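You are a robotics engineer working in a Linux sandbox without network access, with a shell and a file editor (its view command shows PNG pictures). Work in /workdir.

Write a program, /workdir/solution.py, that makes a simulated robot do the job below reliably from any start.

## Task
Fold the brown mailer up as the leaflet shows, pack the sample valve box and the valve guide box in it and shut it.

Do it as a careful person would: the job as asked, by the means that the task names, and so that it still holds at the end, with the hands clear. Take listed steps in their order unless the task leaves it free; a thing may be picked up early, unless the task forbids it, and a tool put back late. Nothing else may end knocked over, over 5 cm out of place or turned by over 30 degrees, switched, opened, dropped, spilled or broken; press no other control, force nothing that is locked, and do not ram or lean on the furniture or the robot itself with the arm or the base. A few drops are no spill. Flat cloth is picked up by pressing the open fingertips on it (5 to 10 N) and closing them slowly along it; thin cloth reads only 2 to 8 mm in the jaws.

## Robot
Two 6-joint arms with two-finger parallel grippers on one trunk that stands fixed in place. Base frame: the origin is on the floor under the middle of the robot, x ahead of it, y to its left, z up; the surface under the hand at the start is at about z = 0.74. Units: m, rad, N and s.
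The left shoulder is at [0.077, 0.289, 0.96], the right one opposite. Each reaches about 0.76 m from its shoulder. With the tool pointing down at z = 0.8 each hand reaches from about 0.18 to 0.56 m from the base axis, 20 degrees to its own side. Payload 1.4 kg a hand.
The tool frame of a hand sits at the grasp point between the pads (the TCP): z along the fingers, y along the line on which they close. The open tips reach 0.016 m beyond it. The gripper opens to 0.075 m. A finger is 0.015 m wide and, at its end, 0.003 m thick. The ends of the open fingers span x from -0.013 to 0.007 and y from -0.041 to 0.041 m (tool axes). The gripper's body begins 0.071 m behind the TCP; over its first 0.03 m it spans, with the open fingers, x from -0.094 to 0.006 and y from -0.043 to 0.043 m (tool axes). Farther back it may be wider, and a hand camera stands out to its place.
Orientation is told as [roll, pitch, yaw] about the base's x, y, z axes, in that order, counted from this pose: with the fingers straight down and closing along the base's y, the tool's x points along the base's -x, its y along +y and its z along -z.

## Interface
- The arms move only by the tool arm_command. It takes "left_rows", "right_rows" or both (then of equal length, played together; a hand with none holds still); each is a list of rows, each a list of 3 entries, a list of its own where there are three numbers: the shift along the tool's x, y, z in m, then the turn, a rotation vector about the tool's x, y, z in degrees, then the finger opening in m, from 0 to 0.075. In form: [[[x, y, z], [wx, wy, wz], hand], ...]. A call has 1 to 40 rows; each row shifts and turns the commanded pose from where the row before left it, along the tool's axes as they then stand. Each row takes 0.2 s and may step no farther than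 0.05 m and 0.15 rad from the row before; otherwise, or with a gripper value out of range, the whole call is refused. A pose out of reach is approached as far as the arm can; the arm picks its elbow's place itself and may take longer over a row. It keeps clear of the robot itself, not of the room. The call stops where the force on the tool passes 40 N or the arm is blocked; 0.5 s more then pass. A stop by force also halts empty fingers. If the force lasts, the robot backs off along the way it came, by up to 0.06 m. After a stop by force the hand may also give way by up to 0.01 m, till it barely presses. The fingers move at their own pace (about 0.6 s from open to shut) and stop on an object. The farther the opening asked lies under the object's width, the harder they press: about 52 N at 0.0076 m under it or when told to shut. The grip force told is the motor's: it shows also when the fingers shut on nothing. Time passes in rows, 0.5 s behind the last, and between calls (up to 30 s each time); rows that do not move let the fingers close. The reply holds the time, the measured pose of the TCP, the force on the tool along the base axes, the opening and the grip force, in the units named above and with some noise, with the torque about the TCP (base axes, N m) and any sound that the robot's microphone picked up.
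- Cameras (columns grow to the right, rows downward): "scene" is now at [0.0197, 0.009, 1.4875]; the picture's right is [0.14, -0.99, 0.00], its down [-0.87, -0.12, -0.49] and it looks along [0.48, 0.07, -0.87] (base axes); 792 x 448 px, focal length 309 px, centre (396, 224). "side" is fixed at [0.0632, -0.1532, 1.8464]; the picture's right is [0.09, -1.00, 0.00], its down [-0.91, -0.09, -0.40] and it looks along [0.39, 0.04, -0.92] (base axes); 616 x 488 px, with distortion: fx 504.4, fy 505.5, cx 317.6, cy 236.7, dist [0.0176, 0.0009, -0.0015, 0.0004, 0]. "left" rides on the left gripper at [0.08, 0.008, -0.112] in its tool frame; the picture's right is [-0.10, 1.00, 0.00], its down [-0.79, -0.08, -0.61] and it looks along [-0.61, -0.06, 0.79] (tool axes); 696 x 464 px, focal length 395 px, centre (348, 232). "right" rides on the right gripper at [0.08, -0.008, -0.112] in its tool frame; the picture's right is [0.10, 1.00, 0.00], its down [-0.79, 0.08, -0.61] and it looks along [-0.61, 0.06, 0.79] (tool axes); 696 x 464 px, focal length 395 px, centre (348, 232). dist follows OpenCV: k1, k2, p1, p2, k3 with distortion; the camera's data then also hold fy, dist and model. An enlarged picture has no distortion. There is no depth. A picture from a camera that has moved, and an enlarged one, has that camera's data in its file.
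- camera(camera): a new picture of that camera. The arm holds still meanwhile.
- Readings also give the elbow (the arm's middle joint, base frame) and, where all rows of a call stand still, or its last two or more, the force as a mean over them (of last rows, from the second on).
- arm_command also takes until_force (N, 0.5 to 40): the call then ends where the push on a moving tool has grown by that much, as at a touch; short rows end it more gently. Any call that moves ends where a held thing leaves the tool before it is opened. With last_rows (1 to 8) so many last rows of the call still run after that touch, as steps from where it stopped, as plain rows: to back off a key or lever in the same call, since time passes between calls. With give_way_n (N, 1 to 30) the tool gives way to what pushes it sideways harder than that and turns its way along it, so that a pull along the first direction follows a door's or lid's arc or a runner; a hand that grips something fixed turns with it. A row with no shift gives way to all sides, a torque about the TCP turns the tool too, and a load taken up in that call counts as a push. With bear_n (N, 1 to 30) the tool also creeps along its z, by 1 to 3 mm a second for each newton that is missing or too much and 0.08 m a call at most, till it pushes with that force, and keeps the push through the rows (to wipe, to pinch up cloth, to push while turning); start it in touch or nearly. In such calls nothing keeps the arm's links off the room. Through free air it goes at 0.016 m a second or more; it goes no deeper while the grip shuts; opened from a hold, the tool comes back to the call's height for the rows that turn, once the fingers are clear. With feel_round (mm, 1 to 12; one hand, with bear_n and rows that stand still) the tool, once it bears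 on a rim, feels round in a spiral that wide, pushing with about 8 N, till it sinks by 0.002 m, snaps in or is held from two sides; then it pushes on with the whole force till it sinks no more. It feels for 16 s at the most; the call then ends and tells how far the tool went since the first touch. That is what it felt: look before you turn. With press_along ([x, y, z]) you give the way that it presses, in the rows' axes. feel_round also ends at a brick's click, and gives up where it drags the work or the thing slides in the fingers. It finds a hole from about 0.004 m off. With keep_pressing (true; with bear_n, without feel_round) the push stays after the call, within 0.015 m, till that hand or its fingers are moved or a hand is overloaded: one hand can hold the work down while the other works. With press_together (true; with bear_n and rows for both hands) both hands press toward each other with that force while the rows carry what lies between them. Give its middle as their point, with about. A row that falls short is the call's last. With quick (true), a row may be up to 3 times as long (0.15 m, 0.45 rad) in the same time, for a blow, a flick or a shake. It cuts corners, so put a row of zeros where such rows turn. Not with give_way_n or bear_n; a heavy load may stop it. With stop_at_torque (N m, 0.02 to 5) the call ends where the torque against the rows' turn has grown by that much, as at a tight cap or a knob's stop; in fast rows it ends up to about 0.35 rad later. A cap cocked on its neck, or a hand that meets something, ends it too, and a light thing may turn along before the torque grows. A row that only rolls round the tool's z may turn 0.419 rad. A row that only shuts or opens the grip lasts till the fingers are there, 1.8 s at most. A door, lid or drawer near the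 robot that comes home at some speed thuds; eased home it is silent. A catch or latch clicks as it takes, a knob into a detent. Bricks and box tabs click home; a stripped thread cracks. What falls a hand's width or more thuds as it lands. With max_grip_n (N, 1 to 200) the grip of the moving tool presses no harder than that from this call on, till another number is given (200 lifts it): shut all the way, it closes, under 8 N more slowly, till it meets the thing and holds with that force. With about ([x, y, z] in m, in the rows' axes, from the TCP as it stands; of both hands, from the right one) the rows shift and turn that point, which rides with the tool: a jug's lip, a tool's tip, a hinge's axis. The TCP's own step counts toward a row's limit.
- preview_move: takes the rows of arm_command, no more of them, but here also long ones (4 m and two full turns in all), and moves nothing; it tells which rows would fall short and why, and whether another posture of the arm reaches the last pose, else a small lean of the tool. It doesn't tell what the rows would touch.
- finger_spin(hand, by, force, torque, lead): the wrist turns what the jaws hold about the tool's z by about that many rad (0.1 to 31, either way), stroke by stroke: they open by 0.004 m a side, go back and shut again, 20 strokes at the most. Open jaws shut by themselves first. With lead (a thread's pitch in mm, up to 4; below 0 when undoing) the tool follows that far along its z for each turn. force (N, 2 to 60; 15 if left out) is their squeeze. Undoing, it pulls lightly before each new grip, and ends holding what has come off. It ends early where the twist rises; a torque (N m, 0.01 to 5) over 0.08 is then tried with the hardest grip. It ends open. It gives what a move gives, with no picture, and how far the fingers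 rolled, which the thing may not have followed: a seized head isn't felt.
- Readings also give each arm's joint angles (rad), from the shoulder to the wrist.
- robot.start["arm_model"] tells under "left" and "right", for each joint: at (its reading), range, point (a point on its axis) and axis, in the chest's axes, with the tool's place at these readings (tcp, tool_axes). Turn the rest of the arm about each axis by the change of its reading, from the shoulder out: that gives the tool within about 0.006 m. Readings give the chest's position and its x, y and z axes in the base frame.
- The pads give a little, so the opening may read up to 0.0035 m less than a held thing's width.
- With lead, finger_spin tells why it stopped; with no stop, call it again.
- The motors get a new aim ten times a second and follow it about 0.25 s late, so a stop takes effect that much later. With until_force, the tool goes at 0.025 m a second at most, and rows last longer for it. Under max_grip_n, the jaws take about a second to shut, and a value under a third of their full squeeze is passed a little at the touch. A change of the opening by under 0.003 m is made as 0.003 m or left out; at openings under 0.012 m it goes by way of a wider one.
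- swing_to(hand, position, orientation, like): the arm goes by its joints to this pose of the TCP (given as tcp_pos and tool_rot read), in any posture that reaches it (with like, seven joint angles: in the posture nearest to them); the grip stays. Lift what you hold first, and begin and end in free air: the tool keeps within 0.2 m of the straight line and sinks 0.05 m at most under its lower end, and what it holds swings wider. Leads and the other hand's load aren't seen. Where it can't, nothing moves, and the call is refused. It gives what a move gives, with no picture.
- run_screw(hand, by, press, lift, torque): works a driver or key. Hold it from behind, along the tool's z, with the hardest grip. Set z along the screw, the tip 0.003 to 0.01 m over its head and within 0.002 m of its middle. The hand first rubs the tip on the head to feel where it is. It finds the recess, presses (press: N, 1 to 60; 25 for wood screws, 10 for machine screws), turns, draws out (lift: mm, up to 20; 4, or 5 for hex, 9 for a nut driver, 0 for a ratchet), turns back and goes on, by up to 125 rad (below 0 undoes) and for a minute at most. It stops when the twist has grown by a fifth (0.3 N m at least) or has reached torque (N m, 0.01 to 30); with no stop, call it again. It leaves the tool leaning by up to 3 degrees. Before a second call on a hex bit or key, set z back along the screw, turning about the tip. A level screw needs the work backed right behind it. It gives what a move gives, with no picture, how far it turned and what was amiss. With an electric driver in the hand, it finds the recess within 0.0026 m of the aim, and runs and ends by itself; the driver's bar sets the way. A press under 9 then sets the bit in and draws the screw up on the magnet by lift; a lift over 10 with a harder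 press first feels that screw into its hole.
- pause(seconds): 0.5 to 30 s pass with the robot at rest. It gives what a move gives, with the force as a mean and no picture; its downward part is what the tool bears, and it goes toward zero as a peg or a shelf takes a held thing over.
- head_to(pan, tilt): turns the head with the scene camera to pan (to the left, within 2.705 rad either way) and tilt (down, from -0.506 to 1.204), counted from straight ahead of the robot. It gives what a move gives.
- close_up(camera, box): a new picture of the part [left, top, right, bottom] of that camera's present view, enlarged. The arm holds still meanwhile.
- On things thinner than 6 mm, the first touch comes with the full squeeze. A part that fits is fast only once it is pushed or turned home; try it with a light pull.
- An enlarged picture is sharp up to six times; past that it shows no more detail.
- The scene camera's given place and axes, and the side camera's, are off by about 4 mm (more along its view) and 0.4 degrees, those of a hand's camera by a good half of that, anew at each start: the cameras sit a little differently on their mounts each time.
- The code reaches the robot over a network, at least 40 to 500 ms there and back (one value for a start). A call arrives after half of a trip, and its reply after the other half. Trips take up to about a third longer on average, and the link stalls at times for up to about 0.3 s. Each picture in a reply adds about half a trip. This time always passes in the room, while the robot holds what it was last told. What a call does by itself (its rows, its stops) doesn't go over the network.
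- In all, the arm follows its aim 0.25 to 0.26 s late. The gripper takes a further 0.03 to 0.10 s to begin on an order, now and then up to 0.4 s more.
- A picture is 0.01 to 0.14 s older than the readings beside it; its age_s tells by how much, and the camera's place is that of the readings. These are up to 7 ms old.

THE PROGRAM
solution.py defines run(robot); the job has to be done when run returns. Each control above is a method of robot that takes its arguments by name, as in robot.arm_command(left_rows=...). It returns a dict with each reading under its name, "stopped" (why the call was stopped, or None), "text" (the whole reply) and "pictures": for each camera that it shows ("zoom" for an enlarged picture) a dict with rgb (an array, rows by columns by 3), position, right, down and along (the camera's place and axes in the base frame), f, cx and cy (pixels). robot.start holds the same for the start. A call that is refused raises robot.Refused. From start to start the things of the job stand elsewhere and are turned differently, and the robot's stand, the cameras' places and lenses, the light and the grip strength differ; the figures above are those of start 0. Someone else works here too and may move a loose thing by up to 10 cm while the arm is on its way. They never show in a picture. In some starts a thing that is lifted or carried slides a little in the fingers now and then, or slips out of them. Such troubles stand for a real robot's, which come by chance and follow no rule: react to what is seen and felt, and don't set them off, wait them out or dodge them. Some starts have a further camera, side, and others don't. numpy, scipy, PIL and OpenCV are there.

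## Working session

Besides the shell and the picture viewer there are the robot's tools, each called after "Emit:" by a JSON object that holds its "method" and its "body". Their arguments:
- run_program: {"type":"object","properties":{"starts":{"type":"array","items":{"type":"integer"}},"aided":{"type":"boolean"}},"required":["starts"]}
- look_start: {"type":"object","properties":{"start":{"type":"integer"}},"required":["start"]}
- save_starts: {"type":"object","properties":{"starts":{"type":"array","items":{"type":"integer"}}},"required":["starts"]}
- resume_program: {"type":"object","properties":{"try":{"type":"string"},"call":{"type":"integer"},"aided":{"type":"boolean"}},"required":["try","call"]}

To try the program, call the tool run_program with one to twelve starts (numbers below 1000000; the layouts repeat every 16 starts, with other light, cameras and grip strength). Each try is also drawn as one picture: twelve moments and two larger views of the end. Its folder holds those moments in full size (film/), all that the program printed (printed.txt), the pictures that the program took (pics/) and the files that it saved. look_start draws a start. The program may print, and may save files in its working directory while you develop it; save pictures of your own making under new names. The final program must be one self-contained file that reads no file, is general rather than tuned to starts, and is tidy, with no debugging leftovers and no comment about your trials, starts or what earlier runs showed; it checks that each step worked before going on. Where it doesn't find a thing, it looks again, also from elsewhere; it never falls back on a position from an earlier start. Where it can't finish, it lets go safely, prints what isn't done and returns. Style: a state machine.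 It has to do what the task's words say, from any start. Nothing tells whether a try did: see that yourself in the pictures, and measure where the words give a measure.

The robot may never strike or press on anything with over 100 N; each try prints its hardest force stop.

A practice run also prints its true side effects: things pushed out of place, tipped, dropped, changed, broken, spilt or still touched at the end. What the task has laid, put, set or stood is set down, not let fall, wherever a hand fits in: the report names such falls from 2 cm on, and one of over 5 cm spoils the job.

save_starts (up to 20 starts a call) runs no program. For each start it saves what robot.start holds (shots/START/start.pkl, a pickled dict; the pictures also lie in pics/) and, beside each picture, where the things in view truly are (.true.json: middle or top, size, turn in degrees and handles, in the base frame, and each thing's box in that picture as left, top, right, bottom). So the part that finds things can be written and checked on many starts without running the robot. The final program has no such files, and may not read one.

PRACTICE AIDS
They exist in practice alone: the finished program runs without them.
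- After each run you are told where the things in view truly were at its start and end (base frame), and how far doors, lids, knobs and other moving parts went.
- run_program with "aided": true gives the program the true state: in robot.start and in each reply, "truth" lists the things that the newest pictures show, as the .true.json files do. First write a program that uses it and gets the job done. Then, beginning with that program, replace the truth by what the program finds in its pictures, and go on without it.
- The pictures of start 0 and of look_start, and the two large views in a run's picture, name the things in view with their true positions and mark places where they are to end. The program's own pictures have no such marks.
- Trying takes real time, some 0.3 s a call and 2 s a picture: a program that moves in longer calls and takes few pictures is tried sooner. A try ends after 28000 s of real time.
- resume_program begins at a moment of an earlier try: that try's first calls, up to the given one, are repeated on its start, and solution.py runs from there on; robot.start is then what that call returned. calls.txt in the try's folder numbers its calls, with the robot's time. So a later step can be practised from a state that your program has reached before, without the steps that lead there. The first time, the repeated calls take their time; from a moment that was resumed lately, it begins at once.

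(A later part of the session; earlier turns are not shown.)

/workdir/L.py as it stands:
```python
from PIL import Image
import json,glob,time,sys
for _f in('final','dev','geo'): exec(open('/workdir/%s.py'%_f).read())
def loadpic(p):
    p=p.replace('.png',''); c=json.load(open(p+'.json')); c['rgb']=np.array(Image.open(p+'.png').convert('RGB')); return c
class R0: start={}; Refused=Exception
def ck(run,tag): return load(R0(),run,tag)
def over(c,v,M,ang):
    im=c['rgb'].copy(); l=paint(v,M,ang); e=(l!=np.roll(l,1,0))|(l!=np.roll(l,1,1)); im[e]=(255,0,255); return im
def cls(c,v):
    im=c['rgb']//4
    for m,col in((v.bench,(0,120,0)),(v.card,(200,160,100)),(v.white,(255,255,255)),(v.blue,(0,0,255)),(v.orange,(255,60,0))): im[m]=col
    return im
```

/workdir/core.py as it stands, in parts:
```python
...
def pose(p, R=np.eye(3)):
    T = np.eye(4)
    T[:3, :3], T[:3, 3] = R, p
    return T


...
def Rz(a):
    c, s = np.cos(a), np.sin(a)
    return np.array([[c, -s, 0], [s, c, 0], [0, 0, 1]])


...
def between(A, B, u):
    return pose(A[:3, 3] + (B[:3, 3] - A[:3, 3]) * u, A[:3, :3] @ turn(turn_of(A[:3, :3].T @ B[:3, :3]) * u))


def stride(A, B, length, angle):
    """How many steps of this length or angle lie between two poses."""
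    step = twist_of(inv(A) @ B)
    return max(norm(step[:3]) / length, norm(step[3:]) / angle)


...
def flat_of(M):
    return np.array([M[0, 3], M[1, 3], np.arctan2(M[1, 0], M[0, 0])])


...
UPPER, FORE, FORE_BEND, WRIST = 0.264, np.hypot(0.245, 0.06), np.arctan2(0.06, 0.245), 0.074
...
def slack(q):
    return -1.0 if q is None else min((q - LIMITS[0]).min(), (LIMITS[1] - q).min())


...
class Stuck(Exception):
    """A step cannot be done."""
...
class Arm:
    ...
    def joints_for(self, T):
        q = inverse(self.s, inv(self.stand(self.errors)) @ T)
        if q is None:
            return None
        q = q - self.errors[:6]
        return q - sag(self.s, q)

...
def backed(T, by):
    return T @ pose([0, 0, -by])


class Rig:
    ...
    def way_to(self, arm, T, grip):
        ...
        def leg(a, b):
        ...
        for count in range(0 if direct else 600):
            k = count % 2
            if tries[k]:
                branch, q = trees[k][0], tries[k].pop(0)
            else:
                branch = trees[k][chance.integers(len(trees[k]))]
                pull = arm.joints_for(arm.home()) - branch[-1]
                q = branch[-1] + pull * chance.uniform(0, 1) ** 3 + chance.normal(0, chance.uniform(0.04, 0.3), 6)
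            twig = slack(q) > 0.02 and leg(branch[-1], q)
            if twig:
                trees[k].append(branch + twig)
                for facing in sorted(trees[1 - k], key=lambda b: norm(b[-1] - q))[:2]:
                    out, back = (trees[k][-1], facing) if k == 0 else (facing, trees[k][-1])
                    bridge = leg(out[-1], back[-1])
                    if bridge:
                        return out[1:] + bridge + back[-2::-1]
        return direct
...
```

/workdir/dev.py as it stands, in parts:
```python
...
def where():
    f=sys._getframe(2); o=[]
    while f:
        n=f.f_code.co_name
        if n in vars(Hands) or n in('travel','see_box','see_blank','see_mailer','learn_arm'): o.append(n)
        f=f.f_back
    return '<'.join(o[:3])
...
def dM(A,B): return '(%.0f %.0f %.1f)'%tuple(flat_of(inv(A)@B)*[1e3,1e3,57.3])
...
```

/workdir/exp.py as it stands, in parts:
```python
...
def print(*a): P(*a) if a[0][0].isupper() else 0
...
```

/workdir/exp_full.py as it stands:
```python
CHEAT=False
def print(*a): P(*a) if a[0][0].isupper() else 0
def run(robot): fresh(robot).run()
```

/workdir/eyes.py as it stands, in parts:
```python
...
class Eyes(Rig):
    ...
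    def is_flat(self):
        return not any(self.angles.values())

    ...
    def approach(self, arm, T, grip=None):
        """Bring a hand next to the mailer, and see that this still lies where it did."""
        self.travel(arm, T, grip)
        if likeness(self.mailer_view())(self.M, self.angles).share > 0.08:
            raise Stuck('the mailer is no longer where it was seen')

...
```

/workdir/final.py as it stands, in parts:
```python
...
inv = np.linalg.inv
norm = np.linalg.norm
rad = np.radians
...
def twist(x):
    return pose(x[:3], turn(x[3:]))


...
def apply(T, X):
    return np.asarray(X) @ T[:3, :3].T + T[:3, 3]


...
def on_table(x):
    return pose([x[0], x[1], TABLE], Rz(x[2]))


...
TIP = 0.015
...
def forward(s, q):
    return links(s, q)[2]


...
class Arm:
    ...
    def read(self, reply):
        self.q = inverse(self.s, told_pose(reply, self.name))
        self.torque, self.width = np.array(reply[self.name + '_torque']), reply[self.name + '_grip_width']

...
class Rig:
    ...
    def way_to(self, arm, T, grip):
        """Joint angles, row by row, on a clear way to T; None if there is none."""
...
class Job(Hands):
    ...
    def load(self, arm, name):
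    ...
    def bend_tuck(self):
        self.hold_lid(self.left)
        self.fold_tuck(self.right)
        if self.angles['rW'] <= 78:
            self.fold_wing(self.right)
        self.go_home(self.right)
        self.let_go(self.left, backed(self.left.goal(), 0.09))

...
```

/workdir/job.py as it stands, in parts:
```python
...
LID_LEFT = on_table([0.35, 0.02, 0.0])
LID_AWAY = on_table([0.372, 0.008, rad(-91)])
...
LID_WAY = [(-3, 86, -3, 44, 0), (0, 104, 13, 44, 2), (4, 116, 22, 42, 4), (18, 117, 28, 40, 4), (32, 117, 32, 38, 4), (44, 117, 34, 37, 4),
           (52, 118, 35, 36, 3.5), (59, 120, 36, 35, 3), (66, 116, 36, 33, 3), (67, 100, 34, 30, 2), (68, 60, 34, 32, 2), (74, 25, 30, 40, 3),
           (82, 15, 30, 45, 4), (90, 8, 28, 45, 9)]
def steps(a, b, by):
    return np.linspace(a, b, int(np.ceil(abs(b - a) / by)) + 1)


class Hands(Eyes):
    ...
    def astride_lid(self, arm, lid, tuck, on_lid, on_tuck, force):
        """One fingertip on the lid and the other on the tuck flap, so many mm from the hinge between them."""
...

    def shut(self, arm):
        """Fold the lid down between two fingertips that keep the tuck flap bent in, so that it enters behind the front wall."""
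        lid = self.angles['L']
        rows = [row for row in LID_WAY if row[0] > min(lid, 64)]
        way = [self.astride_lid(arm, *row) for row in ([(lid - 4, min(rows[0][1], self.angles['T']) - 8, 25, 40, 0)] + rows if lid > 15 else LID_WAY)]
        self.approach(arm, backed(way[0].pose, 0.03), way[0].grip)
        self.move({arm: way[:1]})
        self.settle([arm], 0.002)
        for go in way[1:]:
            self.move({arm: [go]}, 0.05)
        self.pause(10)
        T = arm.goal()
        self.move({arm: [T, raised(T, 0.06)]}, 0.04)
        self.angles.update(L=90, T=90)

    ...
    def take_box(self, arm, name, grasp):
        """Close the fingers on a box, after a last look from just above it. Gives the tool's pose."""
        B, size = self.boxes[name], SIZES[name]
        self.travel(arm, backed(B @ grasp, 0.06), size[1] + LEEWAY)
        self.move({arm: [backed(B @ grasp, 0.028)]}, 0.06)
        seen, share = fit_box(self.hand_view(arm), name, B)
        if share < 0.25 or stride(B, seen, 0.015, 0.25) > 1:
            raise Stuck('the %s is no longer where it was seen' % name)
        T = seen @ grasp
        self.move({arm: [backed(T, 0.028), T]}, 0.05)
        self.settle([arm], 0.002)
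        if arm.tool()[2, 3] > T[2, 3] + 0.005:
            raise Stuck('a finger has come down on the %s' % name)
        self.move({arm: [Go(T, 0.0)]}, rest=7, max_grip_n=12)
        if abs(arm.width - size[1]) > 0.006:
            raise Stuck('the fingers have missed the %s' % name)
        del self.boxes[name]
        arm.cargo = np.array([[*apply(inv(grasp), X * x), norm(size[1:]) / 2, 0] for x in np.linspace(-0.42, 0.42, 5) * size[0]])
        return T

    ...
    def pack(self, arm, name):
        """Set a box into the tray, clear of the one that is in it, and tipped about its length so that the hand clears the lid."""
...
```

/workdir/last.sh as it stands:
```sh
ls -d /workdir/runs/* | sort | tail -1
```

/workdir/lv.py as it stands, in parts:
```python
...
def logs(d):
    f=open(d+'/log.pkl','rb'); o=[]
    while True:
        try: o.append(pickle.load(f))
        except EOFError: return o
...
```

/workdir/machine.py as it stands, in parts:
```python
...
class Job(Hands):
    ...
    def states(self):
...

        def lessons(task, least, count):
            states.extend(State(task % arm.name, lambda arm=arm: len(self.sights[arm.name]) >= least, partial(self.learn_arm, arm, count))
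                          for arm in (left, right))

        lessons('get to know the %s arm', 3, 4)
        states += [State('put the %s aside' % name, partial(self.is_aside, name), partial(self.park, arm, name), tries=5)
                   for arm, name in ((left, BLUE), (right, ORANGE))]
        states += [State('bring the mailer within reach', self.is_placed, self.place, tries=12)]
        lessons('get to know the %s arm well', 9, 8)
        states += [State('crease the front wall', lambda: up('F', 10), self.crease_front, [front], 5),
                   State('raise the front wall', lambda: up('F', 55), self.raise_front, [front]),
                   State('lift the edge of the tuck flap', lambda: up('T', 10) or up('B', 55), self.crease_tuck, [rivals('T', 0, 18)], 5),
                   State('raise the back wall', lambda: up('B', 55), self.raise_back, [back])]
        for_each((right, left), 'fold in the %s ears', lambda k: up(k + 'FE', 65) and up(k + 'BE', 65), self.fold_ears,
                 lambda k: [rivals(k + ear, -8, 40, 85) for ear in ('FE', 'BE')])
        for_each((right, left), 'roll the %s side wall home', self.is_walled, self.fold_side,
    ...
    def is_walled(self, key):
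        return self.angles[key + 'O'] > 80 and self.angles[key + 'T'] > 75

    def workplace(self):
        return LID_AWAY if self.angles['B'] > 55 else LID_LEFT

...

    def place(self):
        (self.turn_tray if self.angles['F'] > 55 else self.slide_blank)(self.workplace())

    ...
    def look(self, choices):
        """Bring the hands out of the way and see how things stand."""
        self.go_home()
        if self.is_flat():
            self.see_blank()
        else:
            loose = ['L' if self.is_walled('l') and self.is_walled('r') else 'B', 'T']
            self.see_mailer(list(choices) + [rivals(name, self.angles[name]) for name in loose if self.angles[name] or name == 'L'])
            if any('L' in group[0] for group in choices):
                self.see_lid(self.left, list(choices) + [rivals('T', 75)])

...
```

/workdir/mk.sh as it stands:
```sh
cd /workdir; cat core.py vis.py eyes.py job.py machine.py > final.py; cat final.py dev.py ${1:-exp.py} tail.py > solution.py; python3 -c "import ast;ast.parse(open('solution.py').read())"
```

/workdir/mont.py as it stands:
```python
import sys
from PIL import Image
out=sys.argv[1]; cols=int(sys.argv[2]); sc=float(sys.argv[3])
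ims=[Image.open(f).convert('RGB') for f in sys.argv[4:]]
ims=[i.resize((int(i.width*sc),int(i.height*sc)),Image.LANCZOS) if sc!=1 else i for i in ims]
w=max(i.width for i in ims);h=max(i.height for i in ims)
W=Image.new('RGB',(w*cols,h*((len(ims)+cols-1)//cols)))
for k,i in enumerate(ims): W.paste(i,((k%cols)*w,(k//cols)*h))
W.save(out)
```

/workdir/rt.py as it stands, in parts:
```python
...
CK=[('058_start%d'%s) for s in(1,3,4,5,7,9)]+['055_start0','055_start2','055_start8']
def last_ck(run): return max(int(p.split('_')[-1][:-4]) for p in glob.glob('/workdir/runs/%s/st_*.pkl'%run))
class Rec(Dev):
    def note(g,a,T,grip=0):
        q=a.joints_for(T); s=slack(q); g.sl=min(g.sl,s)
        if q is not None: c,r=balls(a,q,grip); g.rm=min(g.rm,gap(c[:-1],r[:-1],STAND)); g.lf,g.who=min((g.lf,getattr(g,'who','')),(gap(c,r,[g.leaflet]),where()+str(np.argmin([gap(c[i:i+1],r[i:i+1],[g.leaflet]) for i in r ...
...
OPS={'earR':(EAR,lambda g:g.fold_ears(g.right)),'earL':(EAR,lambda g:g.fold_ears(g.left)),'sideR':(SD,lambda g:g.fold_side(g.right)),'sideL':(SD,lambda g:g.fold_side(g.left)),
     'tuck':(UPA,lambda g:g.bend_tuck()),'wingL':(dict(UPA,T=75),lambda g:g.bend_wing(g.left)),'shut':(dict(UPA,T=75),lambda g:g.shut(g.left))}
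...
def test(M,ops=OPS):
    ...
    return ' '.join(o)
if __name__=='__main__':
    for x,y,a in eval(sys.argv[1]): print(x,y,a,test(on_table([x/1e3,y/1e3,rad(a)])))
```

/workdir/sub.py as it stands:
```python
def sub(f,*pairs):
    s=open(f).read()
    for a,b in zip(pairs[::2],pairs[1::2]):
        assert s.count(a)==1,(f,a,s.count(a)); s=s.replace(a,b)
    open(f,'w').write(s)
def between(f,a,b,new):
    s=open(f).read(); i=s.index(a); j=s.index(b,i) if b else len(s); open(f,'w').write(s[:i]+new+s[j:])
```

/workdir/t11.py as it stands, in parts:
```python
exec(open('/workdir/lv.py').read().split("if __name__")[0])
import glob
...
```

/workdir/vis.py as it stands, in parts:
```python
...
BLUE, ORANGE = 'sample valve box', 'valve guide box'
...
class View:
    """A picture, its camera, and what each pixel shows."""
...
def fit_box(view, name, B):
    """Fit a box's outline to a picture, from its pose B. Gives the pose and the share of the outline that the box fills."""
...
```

```bash
cd /workdir; cat > lu.py <<'F'
exec(open('/workdir/lv.py').read().split("if __name__")[0])
d=glob.glob('/workdir/runs/'+sys.argv[1].replace('_','_start'))[0]; a,b=int(sys.argv[2]),int(sys.argv[3]); hands=sys.argv[4]
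v=lambda x: ','.join('%d'%round(k) for k in x)
for e in logs(d):
    if a<=e['n']<=b:
        s='%d %s'%(e['n'],e['tag'][:14]); Mi=inv(e['M'])
        for h,(T,w,G,F,ff) in e['hands'].items():
            if h[0] in hands: s+=' %s(%s) e%s F%s w%.1f/%d q%s'%(h[0].upper(),v(apply(Mi@T,[0,0,TIP])*1000),v(Mi[:3,:3]@(T-G)[:3,3]*1000),v(Mi[:3,:3]@F),w*1000,ff,np.round(e['raw'][h][1],2))
        print(s)
F
python3 lu.py 063_217 412 428 r; python3 lu.py 063_213 375 405 r | grep -E "set_d|carry" | tail -9; ls runs/063_start214/pics | head -48 | tr '\n' ' '; cat rt.py | head -50
```

```text
412 take_box<carry R(481,14,4) e-1,0,-2 F-1,0,1 w41.6/9 q[-0.58  0.76  1.71  0.72  1.6   1.07]
413 carry<pack R(482,13,44) e0,-1,-2 F0,1,-2 w41.6/10 q[-0.58  0.68  1.66  0.85  1.6   1.06]
414 travel<carry<p R(249,-14,54) e1,-3,-2 F-1,3,-1 w41.6/10 q[ 0.41  0.21  2.45  0.17  1.75 -1.1 ]
416 carry<pack R(20,-13,98) e2,-3,-3 F2,-1,-1 w41.6/10 q[ 0.93  0.59  1.62  0.73  1.9  -0.58]
417 set_down<carry R(20,22,27) e2,-3,-4 F2,-1,0 w41.6/10 q[ 0.87  0.8   1.58  0.55  1.89 -0.65]
418 set_down<carry R(17,26,29) e-1,0,-3 F-1,0,-2 w41.6/10 q[ 0.87  0.8   1.57  0.54  1.89 -0.65]
419 set_down<carry R(21,24,29) e3,-1,-3 F-2,1,-2 w41.6/9 q[ 0.87  0.8   1.58  0.55  1.89 -0.65]
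420 set_down<carry R(20,24,29) e1,-1,-3 F-3,2,-3 w41.6/9 q[ 0.87  0.8   1.58  0.55  1.89 -0.65]
421 set_down<carry R(20,23,13) e2,-2,-1 F-1,1,2 w41.6/10 q[ 0.87  0.83  1.59  0.5   1.9  -0.64]
422 set_down<carry R(20,26,15) e1,0,0 F1,1,-1 w50.4/0 q[ 0.87  0.83  1.59  0.5   1.91 -0.64]
423 withdraw R(19,26,17) e-1,1,2 F0,0,2 w61.6/0 q[ 0.88  0.83  1.58  0.5   1.91 -0.64]
424 withdraw R(21,2,86) e2,1,-4 F-2,2,-2 w62.4/0 q[ 0.91  0.64  1.59  0.69  1.92 -0.6 ]
425 travel R(594,-65,276) e78,34,50 F2,2,1 w62.4/0 q[-0.87  0.34  1.22  1.34  1.57  0.2 ]
426 travel R(514,-101,224) e1,1,-1 F1,2,0 w62.4/0 q[-0.74  0.28  1.51  1.39  1.61  0.04]
427 travel R(513,-102,224) e0,0,-1 F1,0,0 w62.4/0 q[-0.73  0.28  1.52  1.39  1.61  0.04]
394 travel<carry<p R(250,-15,54) e1,-4,-2 F-1,0,-2 w41.6/11 q[ 0.41  0.13  2.53  0.11  1.73 -1.12]
396 carry<pack R(19,-14,98) e1,-4,-3 F1,-1,-2 w41.6/11 q[ 0.96  0.55  1.69  0.66  1.88 -0.58]
397 set_down<carry R(18,24,29) e0,-1,-3 F1,-2,-1 w41.6/11 q[ 0.88  0.74  1.67  0.45  1.86 -0.66]
398 set_down<carry R(18,25,30) e0,0,-2 F-1,0,-2 w41.6/11 q[ 0.88  0.74  1.66  0.45  1.86 -0.66]
399 set_down<carry R(18,25,29) e0,0,-2 F-2,0,-2 w41.6/11 q[ 0.88  0.74  1.67  0.44  1.87 -0.65]
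400 set_down<carry R(19,24,29) e1,-1,-3 F-1,2,-1 w41.6/12 q[ 0.88  0.74  1.68  0.44  1.87 -0.66]
401 set_down<carry R(20,24,14) e2,-1,0 F0,0,2 w41.6/11 q[ 0.88  0.77  1.69  0.4   1.87 -0.66]
402 set_down<carry R(20,25,14) e2,-1,-1 F1,1,0 w50.6/0 q[ 0.88  0.77  1.68  0.4   1.87 -0.67]
403 set_down<carry R(19,-3,94) e1,-1,-2 F-2,1,-1 w50.6/0 q[ 0.94  0.57  1.67  0.64  1.89 -0.6 ]
000_left.json 000_left.png 000_right.json 000_right.png 000_scene.json 000_scene.png 000_side.json 000_side.png 007_scene.json 007_scene.png 008_scene.json 008_scene.png 009_zoom.json 009_zoom.png 010_scene.json 010_scene.png 011_zoom.json 011_zoom.png 012_scene.json 012_scene.png 013_zoom.json 013_zoom.png 014_scene.json 014_scene.png 015_zoom.json 015_zoom.png 019_left.json 019_left.png 023_left.json 023_left.png 028_left.json 028_left.png 032_left.json 032_left.png 035_scene.json 035_scene.png 036_zoom.json 036_zoom.png 037_scene.json 037_scene.png 038_zoom.json 038_zoom.png 043_right.json 043_right.png 047_right.json 047_right.png 052_right.json 052_right.png # reach test: min joint slack and room to stand/leaflet per operation, over calibrated arms and tray offsets
exec(open('/workdir/L.py').read())
R0.start={'truth':[]}
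CK=[('058_start%d'%s) for s in(1,3,4,5,7,9)]+['055_start0','055_start2','055_start8']
def last_ck(run): return max(int(p.split('_')[-1][:-4]) for p in glob.glob('/workdir/runs/%s/st_*.pkl'%run))
class Rec(Dev):
    def note(g,a,T,grip=0):
        q=a.joints_for(T); s=slack(q); g.sl=min(g.sl,s)
        if q is not None: c,r=balls(a,q,grip); g.rm=min(g.rm,gap(c[:-1],r[:-1],STAND)); g.lf,g.who=min((g.lf,getattr(g,'who','')),(gap(c,r,[g.leaflet]),where()+str(np.argmin([gap(c[i:i+1],r[i:i+1],[g.leaflet]) for i in range(len(r))])))); a.aim=a.q=q
    def travel(g,a,T,grip=None): g.note(a,T)
    def move(g,plans,*a,**k):
        for arm,p in plans.items():
            for go in p: g.note(arm,go.pose if isinstance(go,Go) else go)
    def settle(g,*a,**k): pass
    def pause(g,s): pass
    def go_home(g,*a): pass
    def wedge(g,arm,T,out): g.note(arm,raised(pose(g.M[:3,:3]@out*0.04)@T,0.04)); g.note(arm,T)
    def push_round(g,arm,way,free): g.move({arm:way})
UPA={k:90 for k in PANELS}; UPA.update(L=0,T=18,lW=0,rW=0,base=0); EAR=dict(dict.fromkeys(PANELS,0),F=86,B=80,T=18); SD=dict(EAR,lFE=90,rFE=90,lBE=90,rBE=90)
OPS={'earR':(EAR,lambda g:g.fold_ears(g.right)),'earL':(EAR,lambda g:g.fold_ears(g.left)),'sideR':(SD,lambda g:g.fold_side(g.right)),'sideL':(SD,lambda g:g.fold_side(g.left)),
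     'tuck':(UPA,lambda g:g.bend_tuck()),'wingL':(dict(UPA,T=75),lambda g:g.bend_wing(g.left)),'shut':(dict(UPA,T=75),lambda g:g.shut(g.left))}
GS=[ck(r,last_ck(r)) for r in CK]
def lean(L):
    T,h=L
    if abs(T[2,2])<0.99: return L
    R=T[:3,:3]@Ry(rad(25)); return pose(apply(T,[-0.1,0,-0.135])+R@[0.06,0,0.15],R),[0.065,h[1]-0.005,0.155]
for g in GS: g.leaflet=lean(g.leaflet)
def test(M,ops=OPS):
    o=[]
    for k,(an,f) in ops.items():
        sl=rm=lf=9
        for g in GS:
            g.__class__=Rec; g.M=M; g.angles=dict(an); g.sl=g.rm=g.lf=9
            try: f(g)
            except Stuck as e: g.sl=-2
            sl,rm,lf=min(sl,g.sl),min(rm,g.rm),min(lf,g.lf)
        o.append('%s %.2f/%d/%d'%(k,sl,rm*1e3,lf*1e3))
    return ' '.join(o)
if __name__=='__main__':
    for x,y,a in eval(sys.argv[1]): print(x,y,a,test(on_table([x/1e3,y/1e3,rad(a)])))
```

```bash
cd /workdir; ls runs/063_start214/pics/*.png | sed -n 24,42p | xargs -n1 basename | tr '\n' ' '; python3 - <<'F'
exec(open('/workdir/L.py').read())
fs=[f for f in sorted(glob.glob('runs/063_start214/pics/*.png')) if 62<int(f.split('/')[-1][:3])<105]
print(fs)
F
python3 mont.py /tmp/a.png 3 0.6 $(ls runs/063_start214/pics/*.png | awk -F/ '{n=substr($4,1,3)+0; if(n>62&&n<103 && $4 !~ /scene/)print}' | head -9)
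```

```text
052_right.png 056_right.png 059_scene.png 060_zoom.png 061_scene.png 062_zoom.png 063_scene.png 064_zoom.png 069_left.png 074_scene.png 075_zoom.png 076_scene.png 077_zoom.png 082_left.png 087_scene.png 088_zoom.png 089_scene.png 090_zoom.png 095_left.png ['runs/063_start214/pics/063_scene.png', 'runs/063_start214/pics/064_zoom.png', 'runs/063_start214/pics/069_left.png', 'runs/063_start214/pics/074_scene.png', 'runs/063_start214/pics/075_zoom.png', 'runs/063_start214/pics/076_scene.png', 'runs/063_start214/pics/077_zoom.png', 'runs/063_start214/pics/082_left.png', 'runs/063_start214/pics/087_scene.png', 'runs/063_start214/pics/088_zoom.png', 'runs/063_start214/pics/089_scene.png', 'runs/063_start214/pics/090_zoom.png', 'runs/063_start214/pics/095_left.png']
```

View /tmp/a.png

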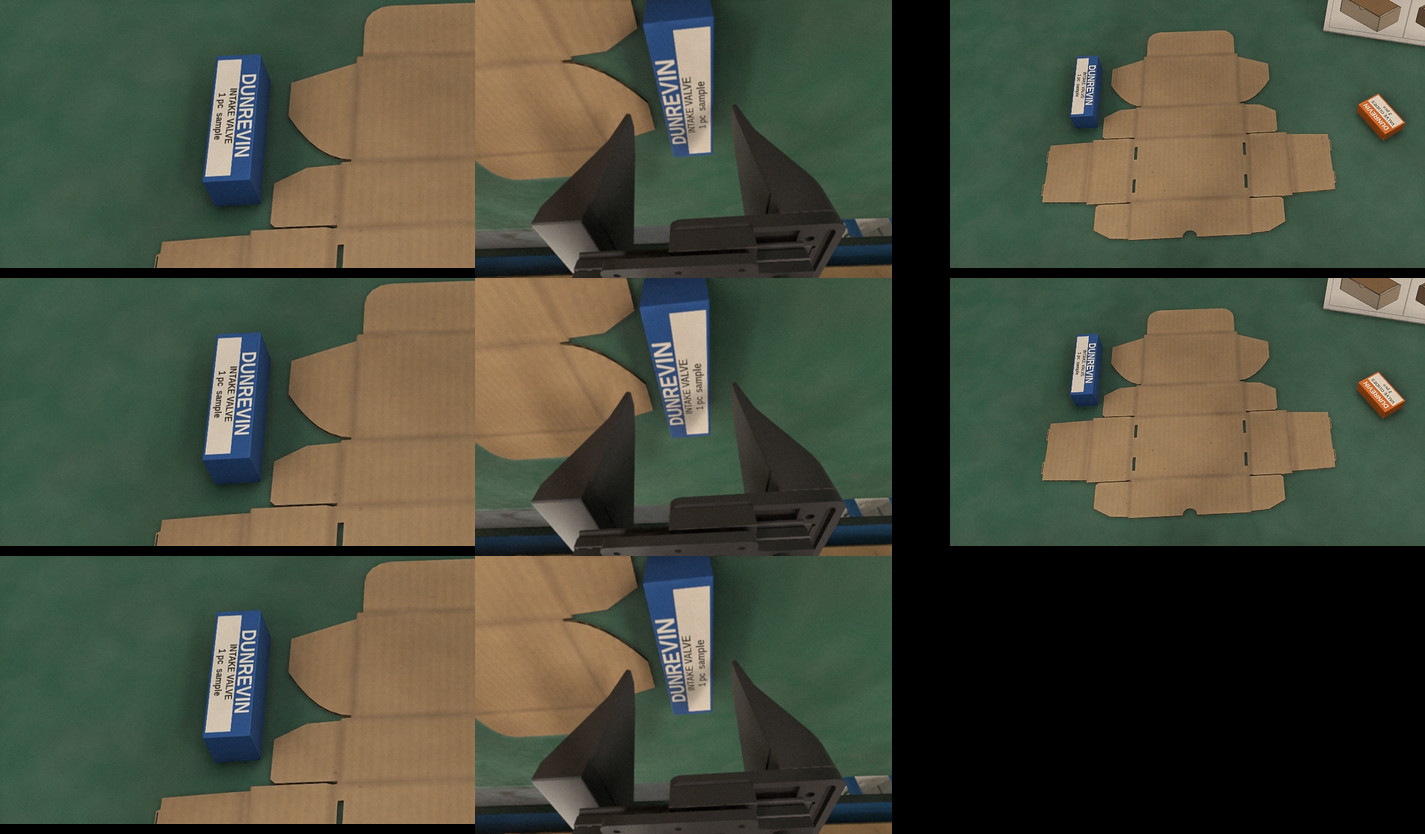

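```bash
cd /workdir; cat > t14.py <<'F'
exec(open('/workdir/lv.py').read().split("if __name__")[0])
for d in sorted(glob.glob('runs/06[23]_*')):
    E=logs(d); sts=sorted(int(x.split('_')[-1][:-4]) for x in glob.glob(d+'/st_*.pkl'))
    pics=[f for f in sorted(glob.glob(d+'/pics/*.png')) if ('left' in f or 'right' in f) and '/000' not in f]
    out=[]
    for i,e in enumerate(E):
        if e['tag'].startswith('take_box') and E[i+1]['tag'].startswith('take_box')+1 and i+1<len(E) and E[i+1]['n']==e['n']+2:
            g=ck(d[5:],max(n for n in sts if n<e['n']))
            for f in pics:
                c=json.load(open(f[:-4]+'.json')); name=f.split('_')[-1][:-4]; arm=g.arms[name]; q=e['raw'][name][1]
                if norm(apply(forward(arm.s,q),arm.mount[:3,3])-c['position'])<0.003 and e['hands'][name][0][2,3]<0.86:
                    box=BLUE if name=='left' else ORANGE
                    if box not in e['boxes']: continue
                    v=View(loadpic(f)); v.place=e['hands'][name][0]@arm.mount@twist(arm.errors[12:]); s,sh=fit_box(v,box,e['boxes'][box])
                    out.append('%d%s%s%.2f'%(e['n'],name[0],dM(e['boxes'][box],s),sh)); break
    print(d[14:],' '.join(out))
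F
python3 t14.py
```

```text
203 54l(-2 1 0.0)0.87 74r(-2 -2 2.3)0.67 404r(4 -0 0.0)0.78 433l(0 -0 0.0)0.91
204 55l(-2 -1 -0.0)0.95 78r(199 -16 0.0)0.00 89r(1 -3 0.0)0.76 409r(4 1 -0.3)0.75 433l(-1 -0 -0.0)0.95
205 53l(-5 1 -0.3)0.89 70l(-2 2 0.6)0.87 92r(-5 -0 -0.9)0.71 413r(4 -0 -0.9)0.75 439l(-2 0 -0.3)0.94
206 54l(9 -4 -0.6)0.89 75r(-2 1 -0.0)0.59 395r(2 -0 -1.1)0.74 420l(-2 -1 0.3)0.93
210 54l(-1 1 -0.0)0.89 74r(-2 -1 -0.0)0.70 398r(2 -2 -0.9)0.74 432l(-3 1 -0.6)0.93
211 54l(-1 2 0.0)0.88 76r(-2 1 0.6)0.63 395r(4 -1 0.6)0.77 420l(-1 -1 0.0)0.94 436l(-2 -1 -0.6)0.92
212 54l(-0 -1 -0.6)0.90 76r(2 -2 0.0)0.72 381r(4 1 -1.1)0.77 408l(-1 -1 -0.3)0.93
213 53l(-6 -2 -0.0)0.96 76r(1 -2 0.6)0.75 389r(1 0 -0.6)0.73 415l(-1 -0 -0.3)0.90
214 56l(23 -3 0.6)0.92 67l(4 -5 -0.0)0.93 78l(26 -3 -0.0)0.91 99r(1 2 -0.6)0.76 399r(3 -1 -2.0)0.78 414r(3 -2 -2.3)0.78 438l(-1 -1 -0.3)0.94
215 54l(0 -0 0.0)0.92 75r(-1 -1 0.6)0.74 392r(-4 -0 -0.3)0.75 418l(-0 -1 -0.3)0.94
216 53l(2 -1 -0.6)0.91 76r(3 -1 -0.6)0.74 415r(4 -1 -2.3)0.74 438l(-2 1 0.0)0.93
217 53l(2 -1 -0.3)0.93 74r(-2 4 -0.3)0.78 409r(5 0 -0.3)0.79 437l(-4 -0 -0.0)0.93
```

```bash
cd /workdir; cat > e.py <<'F'
exec(open('sub.py').read())
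sub('job.py',"""        if share < 0.25 or stride(B, seen, 0.015, 0.25) > 1:
            raise Stuck('the %s is no longer where it was seen' % name)
        T = seen @ grasp
""","""        along, across, askew = flat_of(inv(B) @ seen)
        if share < 0.25 or max(abs(along) / 0.035, abs(across) / 0.015, abs(askew) / 0.25) > 1:
            raise Stuck('the %s is no longer where it was seen' % name)
        T = B @ pose([np.clip(along, -0.006, 0.006), across, 0], Rz(askew)) @ grasp  # from so near, its ends may be out of sight
""",
"""        self.approach(arm, backed(way[0].pose, 0.03), way[0].grip)
""","""        near = [backed(way[0].pose, by) for by in (0.025, 0.02, 0.015, 0.01)]
        self.approach(arm, next((T for T in near if slack(arm.joints_for(T)) > 0.05), near[-1]), way[0].grip)
""",
"""    def shut(self, arm):""","""    def lid_reach(self, arm, M):
        \"\"\"How much the arm's joints have to spare over the upright lid of the mailer at M.\"\"\"
        return slack(arm.joints_for(M @ inv(self.M) @ backed(self.astride_lid(arm, *LID_WAY[0]).pose, 0.025)))

    def shut(self, arm):""")
between('machine.py',"    def workplace(self):","    def place(self):",'''    def is_tray(self):
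        return self.is_walled('l') and self.is_walled('r')

    def workplace(self):
        """Where the mailer is worked on; the finished tray stands only so far out that the hand still gets over its lid."""
        if not self.is_tray():
            return LID_AWAY if self.angles['B'] > 55 else LID_LEFT
        places = [pose(-by * X) @ LID_AWAY for by in steps(0.002, 0.024, 0.002)]
        return next((M for M in places if self.lid_reach(self.left, M) > 0.24), places[-1])

    def is_placed(self):
        if self.angles['L'] > 30:
            return True
        goal, leeway = self.workplace(), 1 if self.is_flat() or self.angles['B'] > 55 else 1.6
        spare = 0.02 if self.packed else 0.12
        return stride(self.M, goal, 0.018, 0.08) < leeway and (not self.is_tray() or self.lid_reach(self.left, self.M) > spare)

''')
sub('machine.py',"loose = ['L' if self.is_walled('l') and self.is_walled('r') else 'B', 'T']","loose = ['L' if self.is_tray() else 'B', 'T']","self.is_placed, self.place, tries=12","self.is_placed, self.place, tries=16")
sub('core.py',"twig = slack(q) > 0.02 and leg(branch[-1], q)","twig = slack(q) > 0.02 and q[2] > FORE_BEND + 0.12 and leg(branch[-1], q)")
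F
python3 e.py; sh mk.sh exp_full.py; cat > t15.py <<'F'
exec(open('/workdir/L.py').read())
import copy
for d in sorted(glob.glob('runs/06[23]_*')+glob.glob('runs/059_*')):
    sts=sorted(int(x.split('_')[-1][:-4]) for x in glob.glob(d+'/st_*.pkl'))
    for n in sts:
        g=ck(d[5:],n)
        if g.is_tray(): break
    h=ck(d[5:],sts[-1]); W=g.workplace()
    o=[]
    for x in (0,):
        g2=copy.copy(g); g2.M=W
        class E(Exception): pass
        got=[]
        g2.carry=lambda arm,name,plans,rise: got.append(round(-min(p[0] for p in plans),2)); g2.park=lambda *a: got.append('PARK')
        g2.pack(g.right,ORANGE); g2.pack(g.left,BLUE)
    print(d[5:],n,'x%.0f'%(g.M[0,3]*1e3),'reach %.2f'%g.lid_reach(g.left,g.M),'placed',g.is_placed(),'goal %.0f %.2f'%(W[0,3]*1e3,g.lid_reach(g.left,W)),'| end x%.0f %.2f'%(h.M[0,3]*1e3,h.lid_reach(h.left,h.M)),got)
F
python3 t15.py | sed 's/np.float64//g'
```

```text
059_start0 411 x385 reach 0.17 placed True goal 370 0.25 | end x433 -1.00 [(0.46), (0.07)]
059_start1 392 x371 reach 0.14 placed False goal 350 0.24 | end x376 0.11 [(0.34), (0.06)]
059_start2 382 x381 reach 0.28 placed True goal 370 0.32 | end x382 0.26 [(0.44), (0.12)]
059_start4 412 x383 reach 0.15 placed False goal 358 0.25 | end x383 0.14 [(0.38), (0.06)]
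059_start6 402 x389 reach 0.08 placed False goal 348 0.24 | end x369 0.16 [(0.33), (0.04)]
059_start8 408 x376 reach 0.15 placed False goal 348 0.24 | end x373 0.15 [(0.24), (0.04)]
062_start203 399 x366 reach 0.07 placed False goal 348 0.15 | end x367 0.05 [(0.37), (0.05)]
062_start204 404 x374 reach 0.17 placed True goal 358 0.24 | end x374 0.16 [(0.39), (0.11)]
062_start205 398 x347 reach 0.29 placed False goal 370 0.34 | end x364 0.35 [(0.4), (0.14)]
062_start206 390 x370 reach 0.16 placed False goal 348 0.24 | end x372 0.13 [(0.36), (0.11)]
063_start210 393 x389 reach 0.22 placed False goal 370 0.27 | end x368 0.28 [(0.44), (0.12)]
063_start211 390 x375 reach 0.06 placed False goal 348 0.16 | end x375 0.05 [(0.41), (0.05)]
063_start212 376 x379 reach 0.05 placed False goal 348 0.19 | end x383 -0.00 [(0.36), (0.06)]
063_start213 384 x382 reach 0.11 placed False goal 352 0.24 | end x382 0.09 [(0.4), (0.1)]
063_start214 394 x373 reach 0.12 placed False goal 348 0.21 | end x374 0.10 [(0.35), (0.06)]
063_start215 387 x375 reach 0.04 placed False goal 348 0.16 | end x376 -0.00 [(0.33), (0.01)]
063_start216 410 x378 reach 0.04 placed False goal 348 0.15 | end x382 -0.00 [(0.23), (0.02)]
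063_start217 404 x382 reach -0.05 placed False goal 348 0.14 | end x385 -0.07 [(0.29), (0.01)]
```

```bash
cd /workdir; cat > e.py <<'F'
exec(open('sub.py').read())
between('machine.py',"    def workplace(self):","    def place(self):",'''    def workplace(self):
        """Where the mailer is worked on; the finished tray stands only so far out that the hand still gets over its lid."""
        if not self.is_tray():
            return LID_AWAY if self.angles['B'] > 55 else LID_LEFT
        places = [pose(-by * X) @ LID_AWAY for by in steps(0.004, 0.022, 0.002)]
        return next((M for M in places if self.lid_reach(self.left, M) > 0.17), places[-1])

    def is_placed(self):
        if not self.is_tray():
            return stride(self.M, self.workplace(), 0.018, 0.08) < (1 if self.is_flat() or self.angles['B'] > 55 else 1.6)
        near = min(stride(self.M, M, 0.018, 0.08) for M in (self.workplace(), LID_AWAY)) < 1
        return self.angles['L'] > 30 or near and self.lid_reach(self.left, self.M) > (0.0 if self.packed else 0.07)

''')
sub('job.py',"if abs(arm.width - size[1]) > 0.006:","if abs(arm.width - size[1:]).min() > 0.006:")
F
python3 e.py; sh mk.sh exp_full.py; python3 t15.py | sed 's/np.float64//g' | cut -c1-100; timeout 200 python3 fake.py 0 2>&1 | tail -2; python3 - <<'F'
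exec(open('/workdir/rt.py').read().replace("CK=[('058_start%d'%s) for s in(1,3,4,5,7,9)]+['055_start0','055_start2','055_start8']","CK=['063_start%d'%s for s in range(210,218)]+['062_start203','062_start205']").replace("if __name__=='__main__'","if 0"))
Rec.approach=Rec.travel; Rec.pinch=lambda g,arm,T,near:(g.note(arm,T),g.note(arm,near))
for x in (345,350,360,372): print(x,test(on_table([x/1e3,.008,rad(-91)]),{k:OPS[k] for k in('tuck','wingL','shut')}))
for run,n in (('063_start217',404),('063_start215',387),('063_start212',376),('063_start217',525)):
    g=ck(run,n); got=[]
    g.go_home=lambda *a:0; g.pinch=lambda arm,T,near: got.append((arm.name,np.round((inv(g.M)@T)[:3,3],3),np.round((inv(g.M)@T)[:3,2],2),g.way_to(arm,near,0.04) is not None)); g.move=lambda *a,**k:0; g.let_go=lambda *a:0
    g.place(); print(run,n,got,flat_of(g.M))
F
```

```text
059_start0 411 x385 reach 0.17 placed True goal 368 0.26 | end x433 -1.00 [(0.45), (0.08)]
059_start1 392 x371 reach 0.14 placed True goal 368 0.18 | end x376 0.11 [(0.37), (0.01)]
059_start2 382 x381 reach 0.28 placed True goal 368 0.32 | end x382 0.26 [(0.44), (0.13)]
059_start4 412 x383 reach 0.15 placed True goal 368 0.21 | end x383 0.14 [(0.39), (0.04)]
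059_start6 402 x389 reach 0.08 placed True goal 366 0.18 | end x369 0.16 [(0.35), (-0.01)]
059_start8 408 x376 reach 0.15 placed True goal 368 0.17 | end x373 0.15 [(0.24), (-0.01)]
062_start203 399 x366 reach 0.07 placed True goal 350 0.14 | end x367 0.05 [(0.37), (0.04)]
062_start204 404 x374 reach 0.17 placed True goal 368 0.21 | end x374 0.16 [(0.41), (0.09)]
062_start205 398 x347 reach 0.29 placed False goal 368 0.35 | end x364 0.35 [(0.4), (0.14)]
062_start206 390 x370 reach 0.16 placed True goal 366 0.17 | end x372 0.13 [(0.38), (0.07)]
063_start210 393 x389 reach 0.22 placed True goal 368 0.28 | end x368 0.28 [(0.44), (0.12)]
063_start211 390 x375 reach 0.06 placed False goal 350 0.16 | end x375 0.05 [(0.41), (0.04)]
063_start212 376 x379 reach 0.05 placed False goal 354 0.17 | end x383 -0.00 [(0.36), (0.05)]
063_start213 384 x382 reach 0.11 placed True goal 368 0.18 | end x382 0.09 [(0.42), (0.07)]
063_start214 394 x373 reach 0.12 placed True goal 356 0.18 | end x374 0.10 [(0.36), (0.04)]
063_start215 387 x375 reach 0.04 placed False goal 350 0.15 | end x376 -0.00 [(0.33), (0.01)]
063_start216 410 x378 reach 0.04 placed False goal 350 0.15 | end x382 -0.00 [(0.23), (0.01)]
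063_start217 404 x382 reach -0.05 placed False goal 350 0.13 | end x385 -0.07 [(0.29), (0.01)]
The mailer is folded, packed and shut.

345 tuck 0.03/23/75 wingL 0.29/27/244 shut 0.26/37/248
350 tuck 0.02/28/71 wingL 0.31/32/241 shut 0.25/42/244
360 tuck 0.01/38/62 wingL 0.35/42/233 shut 0.22/52/236
372 tuck -0.02/50/52 wingL 0.39/54/222 shut 0.17/65/225
063_start217 404 [('right', array([-0.06 , -0.062,  0.061]), array([ 0.  ,  0.09, -1.  ]), True)] [ 0.35   0.008 -1.588]
063_start215 387 [('right', array([-0.06 , -0.062,  0.061]), array([ 0.  ,  0.09, -1.  ]), True)] [ 0.35   0.008 -1.588]
063_start212 376 [('right', array([-0.06 , -0.062,  0.061]), array([ 0.  ,  0.09, -1.  ]), True)] [ 0.354  0.008 -1.588]
063_start217 525 [('right', array([-0.06 , -0.062,  0.061]), array([ 0.  ,  0.09, -1.  ]), True)] [ 0.35   0.008 -1.588]
```

```bash
cd /workdir; python3 - <<'F' | sed 's/np.float64//g; s/np.int64//g'
exec(open('/workdir/rt.py').read().split("UPA=")[0])
for d in sorted(glob.glob('runs/06[23]_*')):
    sts=sorted(int(x.split('_')[-1][:-4]) for x in glob.glob(d+'/st_*.pkl'))
    for n in sts:
        g=ck(d[5:],n)
        if len(g.packed)==2: break
    rec=[]
    def note(g,a,T,grip=0):
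        q=a.joints_for(T); rec.append((round(slack(q),2),a.name[0],where()[:22],len(rec),None if q is None else np.round(q,2)))
        if q is not None: a.aim=a.q=q
    Rec.note=note; Rec.approach=Rec.travel; Rec.pinch=lambda g,arm,T,near:(g.note(arm,T),g.note(arm,near)); g.__class__=Rec
    g.bend_tuck(); print(d[14:],'%.0f B%.0f L%.0f'%(g.M[0,3]*1e3,g.angles['B'],g.angles['L']),min(rec,key=lambda r:r[0]),len(rec))
F
```

```text
203 366 B87 L4 ((-0.07), 'l', 'let_go', 84, array([-0.31,  0.85,  1.32,  1.6 ,  0.55,  0.92])) 85
204 373 B87 L3 ((0.09), 'l', 'let_go', 84, array([-0.28,  0.78,  1.45,  1.45,  0.53,  0.9 ])) 85
205 365 B89 L2 ((0.11), 'l', 'let_go', 84, array([-0.33,  0.72,  1.56,  1.43,  0.58,  0.88])) 85
206 370 B87 L4 ((0.06), 'l', 'let_go', 84, array([-0.29,  0.79,  1.43,  1.47,  0.54,  0.91])) 85
210 366 B88 L2 ((0.12), 'l', 'let_go', 84, array([-0.31,  0.71,  1.56,  1.42,  0.56,  0.92])) 85
211 374 B87 L3 ((-0.04), 'l', 'let_go', 84, array([-0.29,  0.85,  1.32,  1.58,  0.57,  0.86])) 85
212 380 B87 L4 ((-0.04), 'l', 'let_go', 84, array([-0.28,  0.85,  1.32,  1.57,  0.55,  0.9 ])) 85
213 381 B87 L3 ((0.03), 'l', 'let_go', 84, array([-0.29,  0.82,  1.37,  1.5 ,  0.5 ,  0.88])) 85
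214 374 B87 L4 ((0.08), 'l', 'let_go', 84, array([-0.27,  0.76,  1.48,  1.46,  0.58,  0.94])) 85
215 374 B87 L3 ((-0.03), 'l', 'let_go', 84, array([-0.27,  0.84,  1.34,  1.56,  0.55,  0.95])) 85
216 377 B87 L3 ((-0.02), 'l', 'let_go', 84, array([-0.3 ,  0.84,  1.35,  1.56,  0.55,  1.  ])) 85
217 380 B87 L3 ((-0.06), 'l', 'let_go', 84, array([-0.29,  0.87,  1.29,  1.6 ,  0.51,  0.97])) 85
```

```bash
cd /workdir; python3 - <<'F' | sed 's/np.float64//g; s/np.int64//g'
exec(open('/workdir/rt.py').read().split("UPA=")[0])
for d in sorted(glob.glob('runs/06[23]_*')):
    sts=sorted(int(x.split('_')[-1][:-4]) for x in glob.glob(d+'/st_*.pkl'))
    for n in sts:
        g=ck(d[5:],n)
        if len(g.packed)==2: break
    rec=[]
    def note(g,a,T,grip=0):
        q=a.joints_for(T); rec.append((round(slack(q),2),a.name[0],where()[:22],len(rec),None if q is None else np.round(q,2)))
        if q is not None: a.aim=a.q=q
    Rec.note=note; Rec.approach=Rec.travel; Rec.pinch=lambda g,arm,T,near:(g.note(arm,near),g.note(arm,T)); g.__class__=Rec
    g.bend_tuck(); print(d[14:],'%.0f B%.0f L%.0f'%(g.M[0,3]*1e3,g.angles['B'],g.angles['L']),min(rec,key=lambda r:r[0]),len(rec))
F
cp final.py solution.py; cp final.py final_064.py; grep -n "#" final.py | cut -c1-170; python3 -m pyflakes final.py 2>/dev/null | head
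```

```text
203 366 B87 L4 ((0.31), 'l', 'hold_lid', 1, array([0.1 , 0.74, 1.84, 0.45, 0.44, 1.75])) 85
204 373 B87 L3 ((0.26), 'l', 'hold_lid', 1, array([0.14, 0.7 , 1.93, 0.24, 0.44, 1.79])) 85
205 365 B89 L2 ((0.26), 'l', 'hold_lid', 1, array([0.12, 0.64, 2.04, 0.2 , 0.46, 1.8 ])) 85
206 370 B87 L4 ((0.27), 'l', 'hold_lid', 1, array([0.13, 0.7 , 1.92, 0.28, 0.45, 1.79])) 85
210 366 B88 L2 ((0.21), 'l', 'hold_lid', 1, array([0.14, 0.64, 2.04, 0.18, 0.47, 1.85])) 85
211 374 B87 L3 ((0.35), 'l', 'hold_lid', 1, array([0.11, 0.75, 1.83, 0.42, 0.47, 1.71])) 85
212 380 B87 L4 ((0.24), 'r', 'travel<fold_tuck', 2, array([ 0.47,  0.58,  0.97,  1.3 ,  1.04, -0.91])) 85
213 381 B87 L3 ((0.31), 'l', 'hold_lid', 1, array([0.12, 0.72, 1.87, 0.33, 0.4 , 1.74])) 85
214 374 B87 L4 ((0.2), 'r', 'travel<fold_tuck', 2, array([ 0.47,  0.59,  0.97,  1.33,  1.03, -1.01])) 85
215 374 B87 L3 ((0.26), 'l', 'hold_lid', 1, array([0.13, 0.75, 1.84, 0.39, 0.45, 1.8 ])) 85
216 377 B87 L3 ((0.2), 'l', 'hold_lid', 1, array([0.1 , 0.74, 1.85, 0.39, 0.46, 1.86])) 85
217 380 B87 L3 ((0.22), 'r', 'travel<fold_tuck', 2, array([ 0.47,  0.6 ,  0.94,  1.32,  1.06, -0.91])) 85
16:# ---------------------------------------------------------------- geometry
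84:# ---------------------------------------------------------------- the arms
93:FLEX = np.array([0, 0.7, 1.8, 6.2, 4.7, 0]) / 1000      # rad for each N m of weight
94:PLAY = np.array([2.7, 0.8, 0.3, 0.6, 1.2, 0.7]) / 1000  # backlash, rad
95:LAG = np.array([4.3, 13.3, 9.0, 10.5, 9.5, 8.0]) / 1000  # how far friction holds a joint behind its aim
96:STIFF = np.array([75, 75, 75, 10, 10, 10])              # N m for each rad between a joint and its aim
97:BEYOND = 0.125                                          # how far beyond what it pushes the tool may be aimed
179:# A place on a hand's way: tool pose, opening, the force it exerts, the spot (x, y) of the fingertip that does, and a further torque.
261:# Balls round the hand, in tool axes: centre, radius, and which finger carries it.
354:            # Where only the aim beyond a touch is out of bounds, the push goes on with less of it.
439:        # Two trees of clear legs grow from the ends until one can be joined to the other.
492:# ---------------------------------------------------------------- the mailer and the two boxes
576:# ---------------------------------------------------------------- seeing
588:        # Hues count from the bench's green, which takes out the camera's colour cast.
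728:# How well the mailer fits a picture: the pixels in which the outlines disagree, these less a reward for an even shade
729:# on each panel, and their share of the mailer's area.
834:SIGHT = unit([-0.4, 0, 0.9])  # where a hand's camera looks past the fingers, in the tool's axes
843:        self.boxes, self.packed = {}, {}  # the poses of the boxes on the bench, and of those in the mailer in its axes
993:# ---------------------------------------------------------------- the hands' work
996:# A box's place in the tray, where along it the hand holds it, and the degrees by which that leans from the lid and dips its motor side.
998:LEEWAY = 0.028  # how much wider than a box the fingers come down round it
999:CREASE = 1.1  # N m that it takes to fold a metre of crease
1005:# The fingertip's way behind an ear: the ear's angle, the spot on the flat blank, and the hand's heading, lean and roll.
1009:# The way of two fingertips that shut the lid: angles of lid and tuck flap, mm from their hinge on each, and the push.
1160:            if np.cross(UP, arm.torque) @ outward < 0.012 * weight:  # the inner fingertip bears its share
1193:        self.move({arm: way}, [0.1 if a < 115 else 0.02 for a, _ in arc])  # beyond that, its ears come down on the sides
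1393:        T = B @ pose([np.clip(along, -0.006, 0.006), across, 0], Rz(askew)) @ grasp  # from so near, its ends may be out of sight
1497:# ---------------------------------------------------------------- the state machine
1499:# A state: its task in words, the test that it is done, what it does, the hinge angles that may then be seen, and how often to try.
1501:# How a side wall may lie: the angles of its outer wall, its top and its inner wall.
1503:LID_SHAPES = [(0, 75), (20, 75), (35, 75), (50, 75), (65, 102), (78, 95), (90, 90)]  # lid and tuck flap
```

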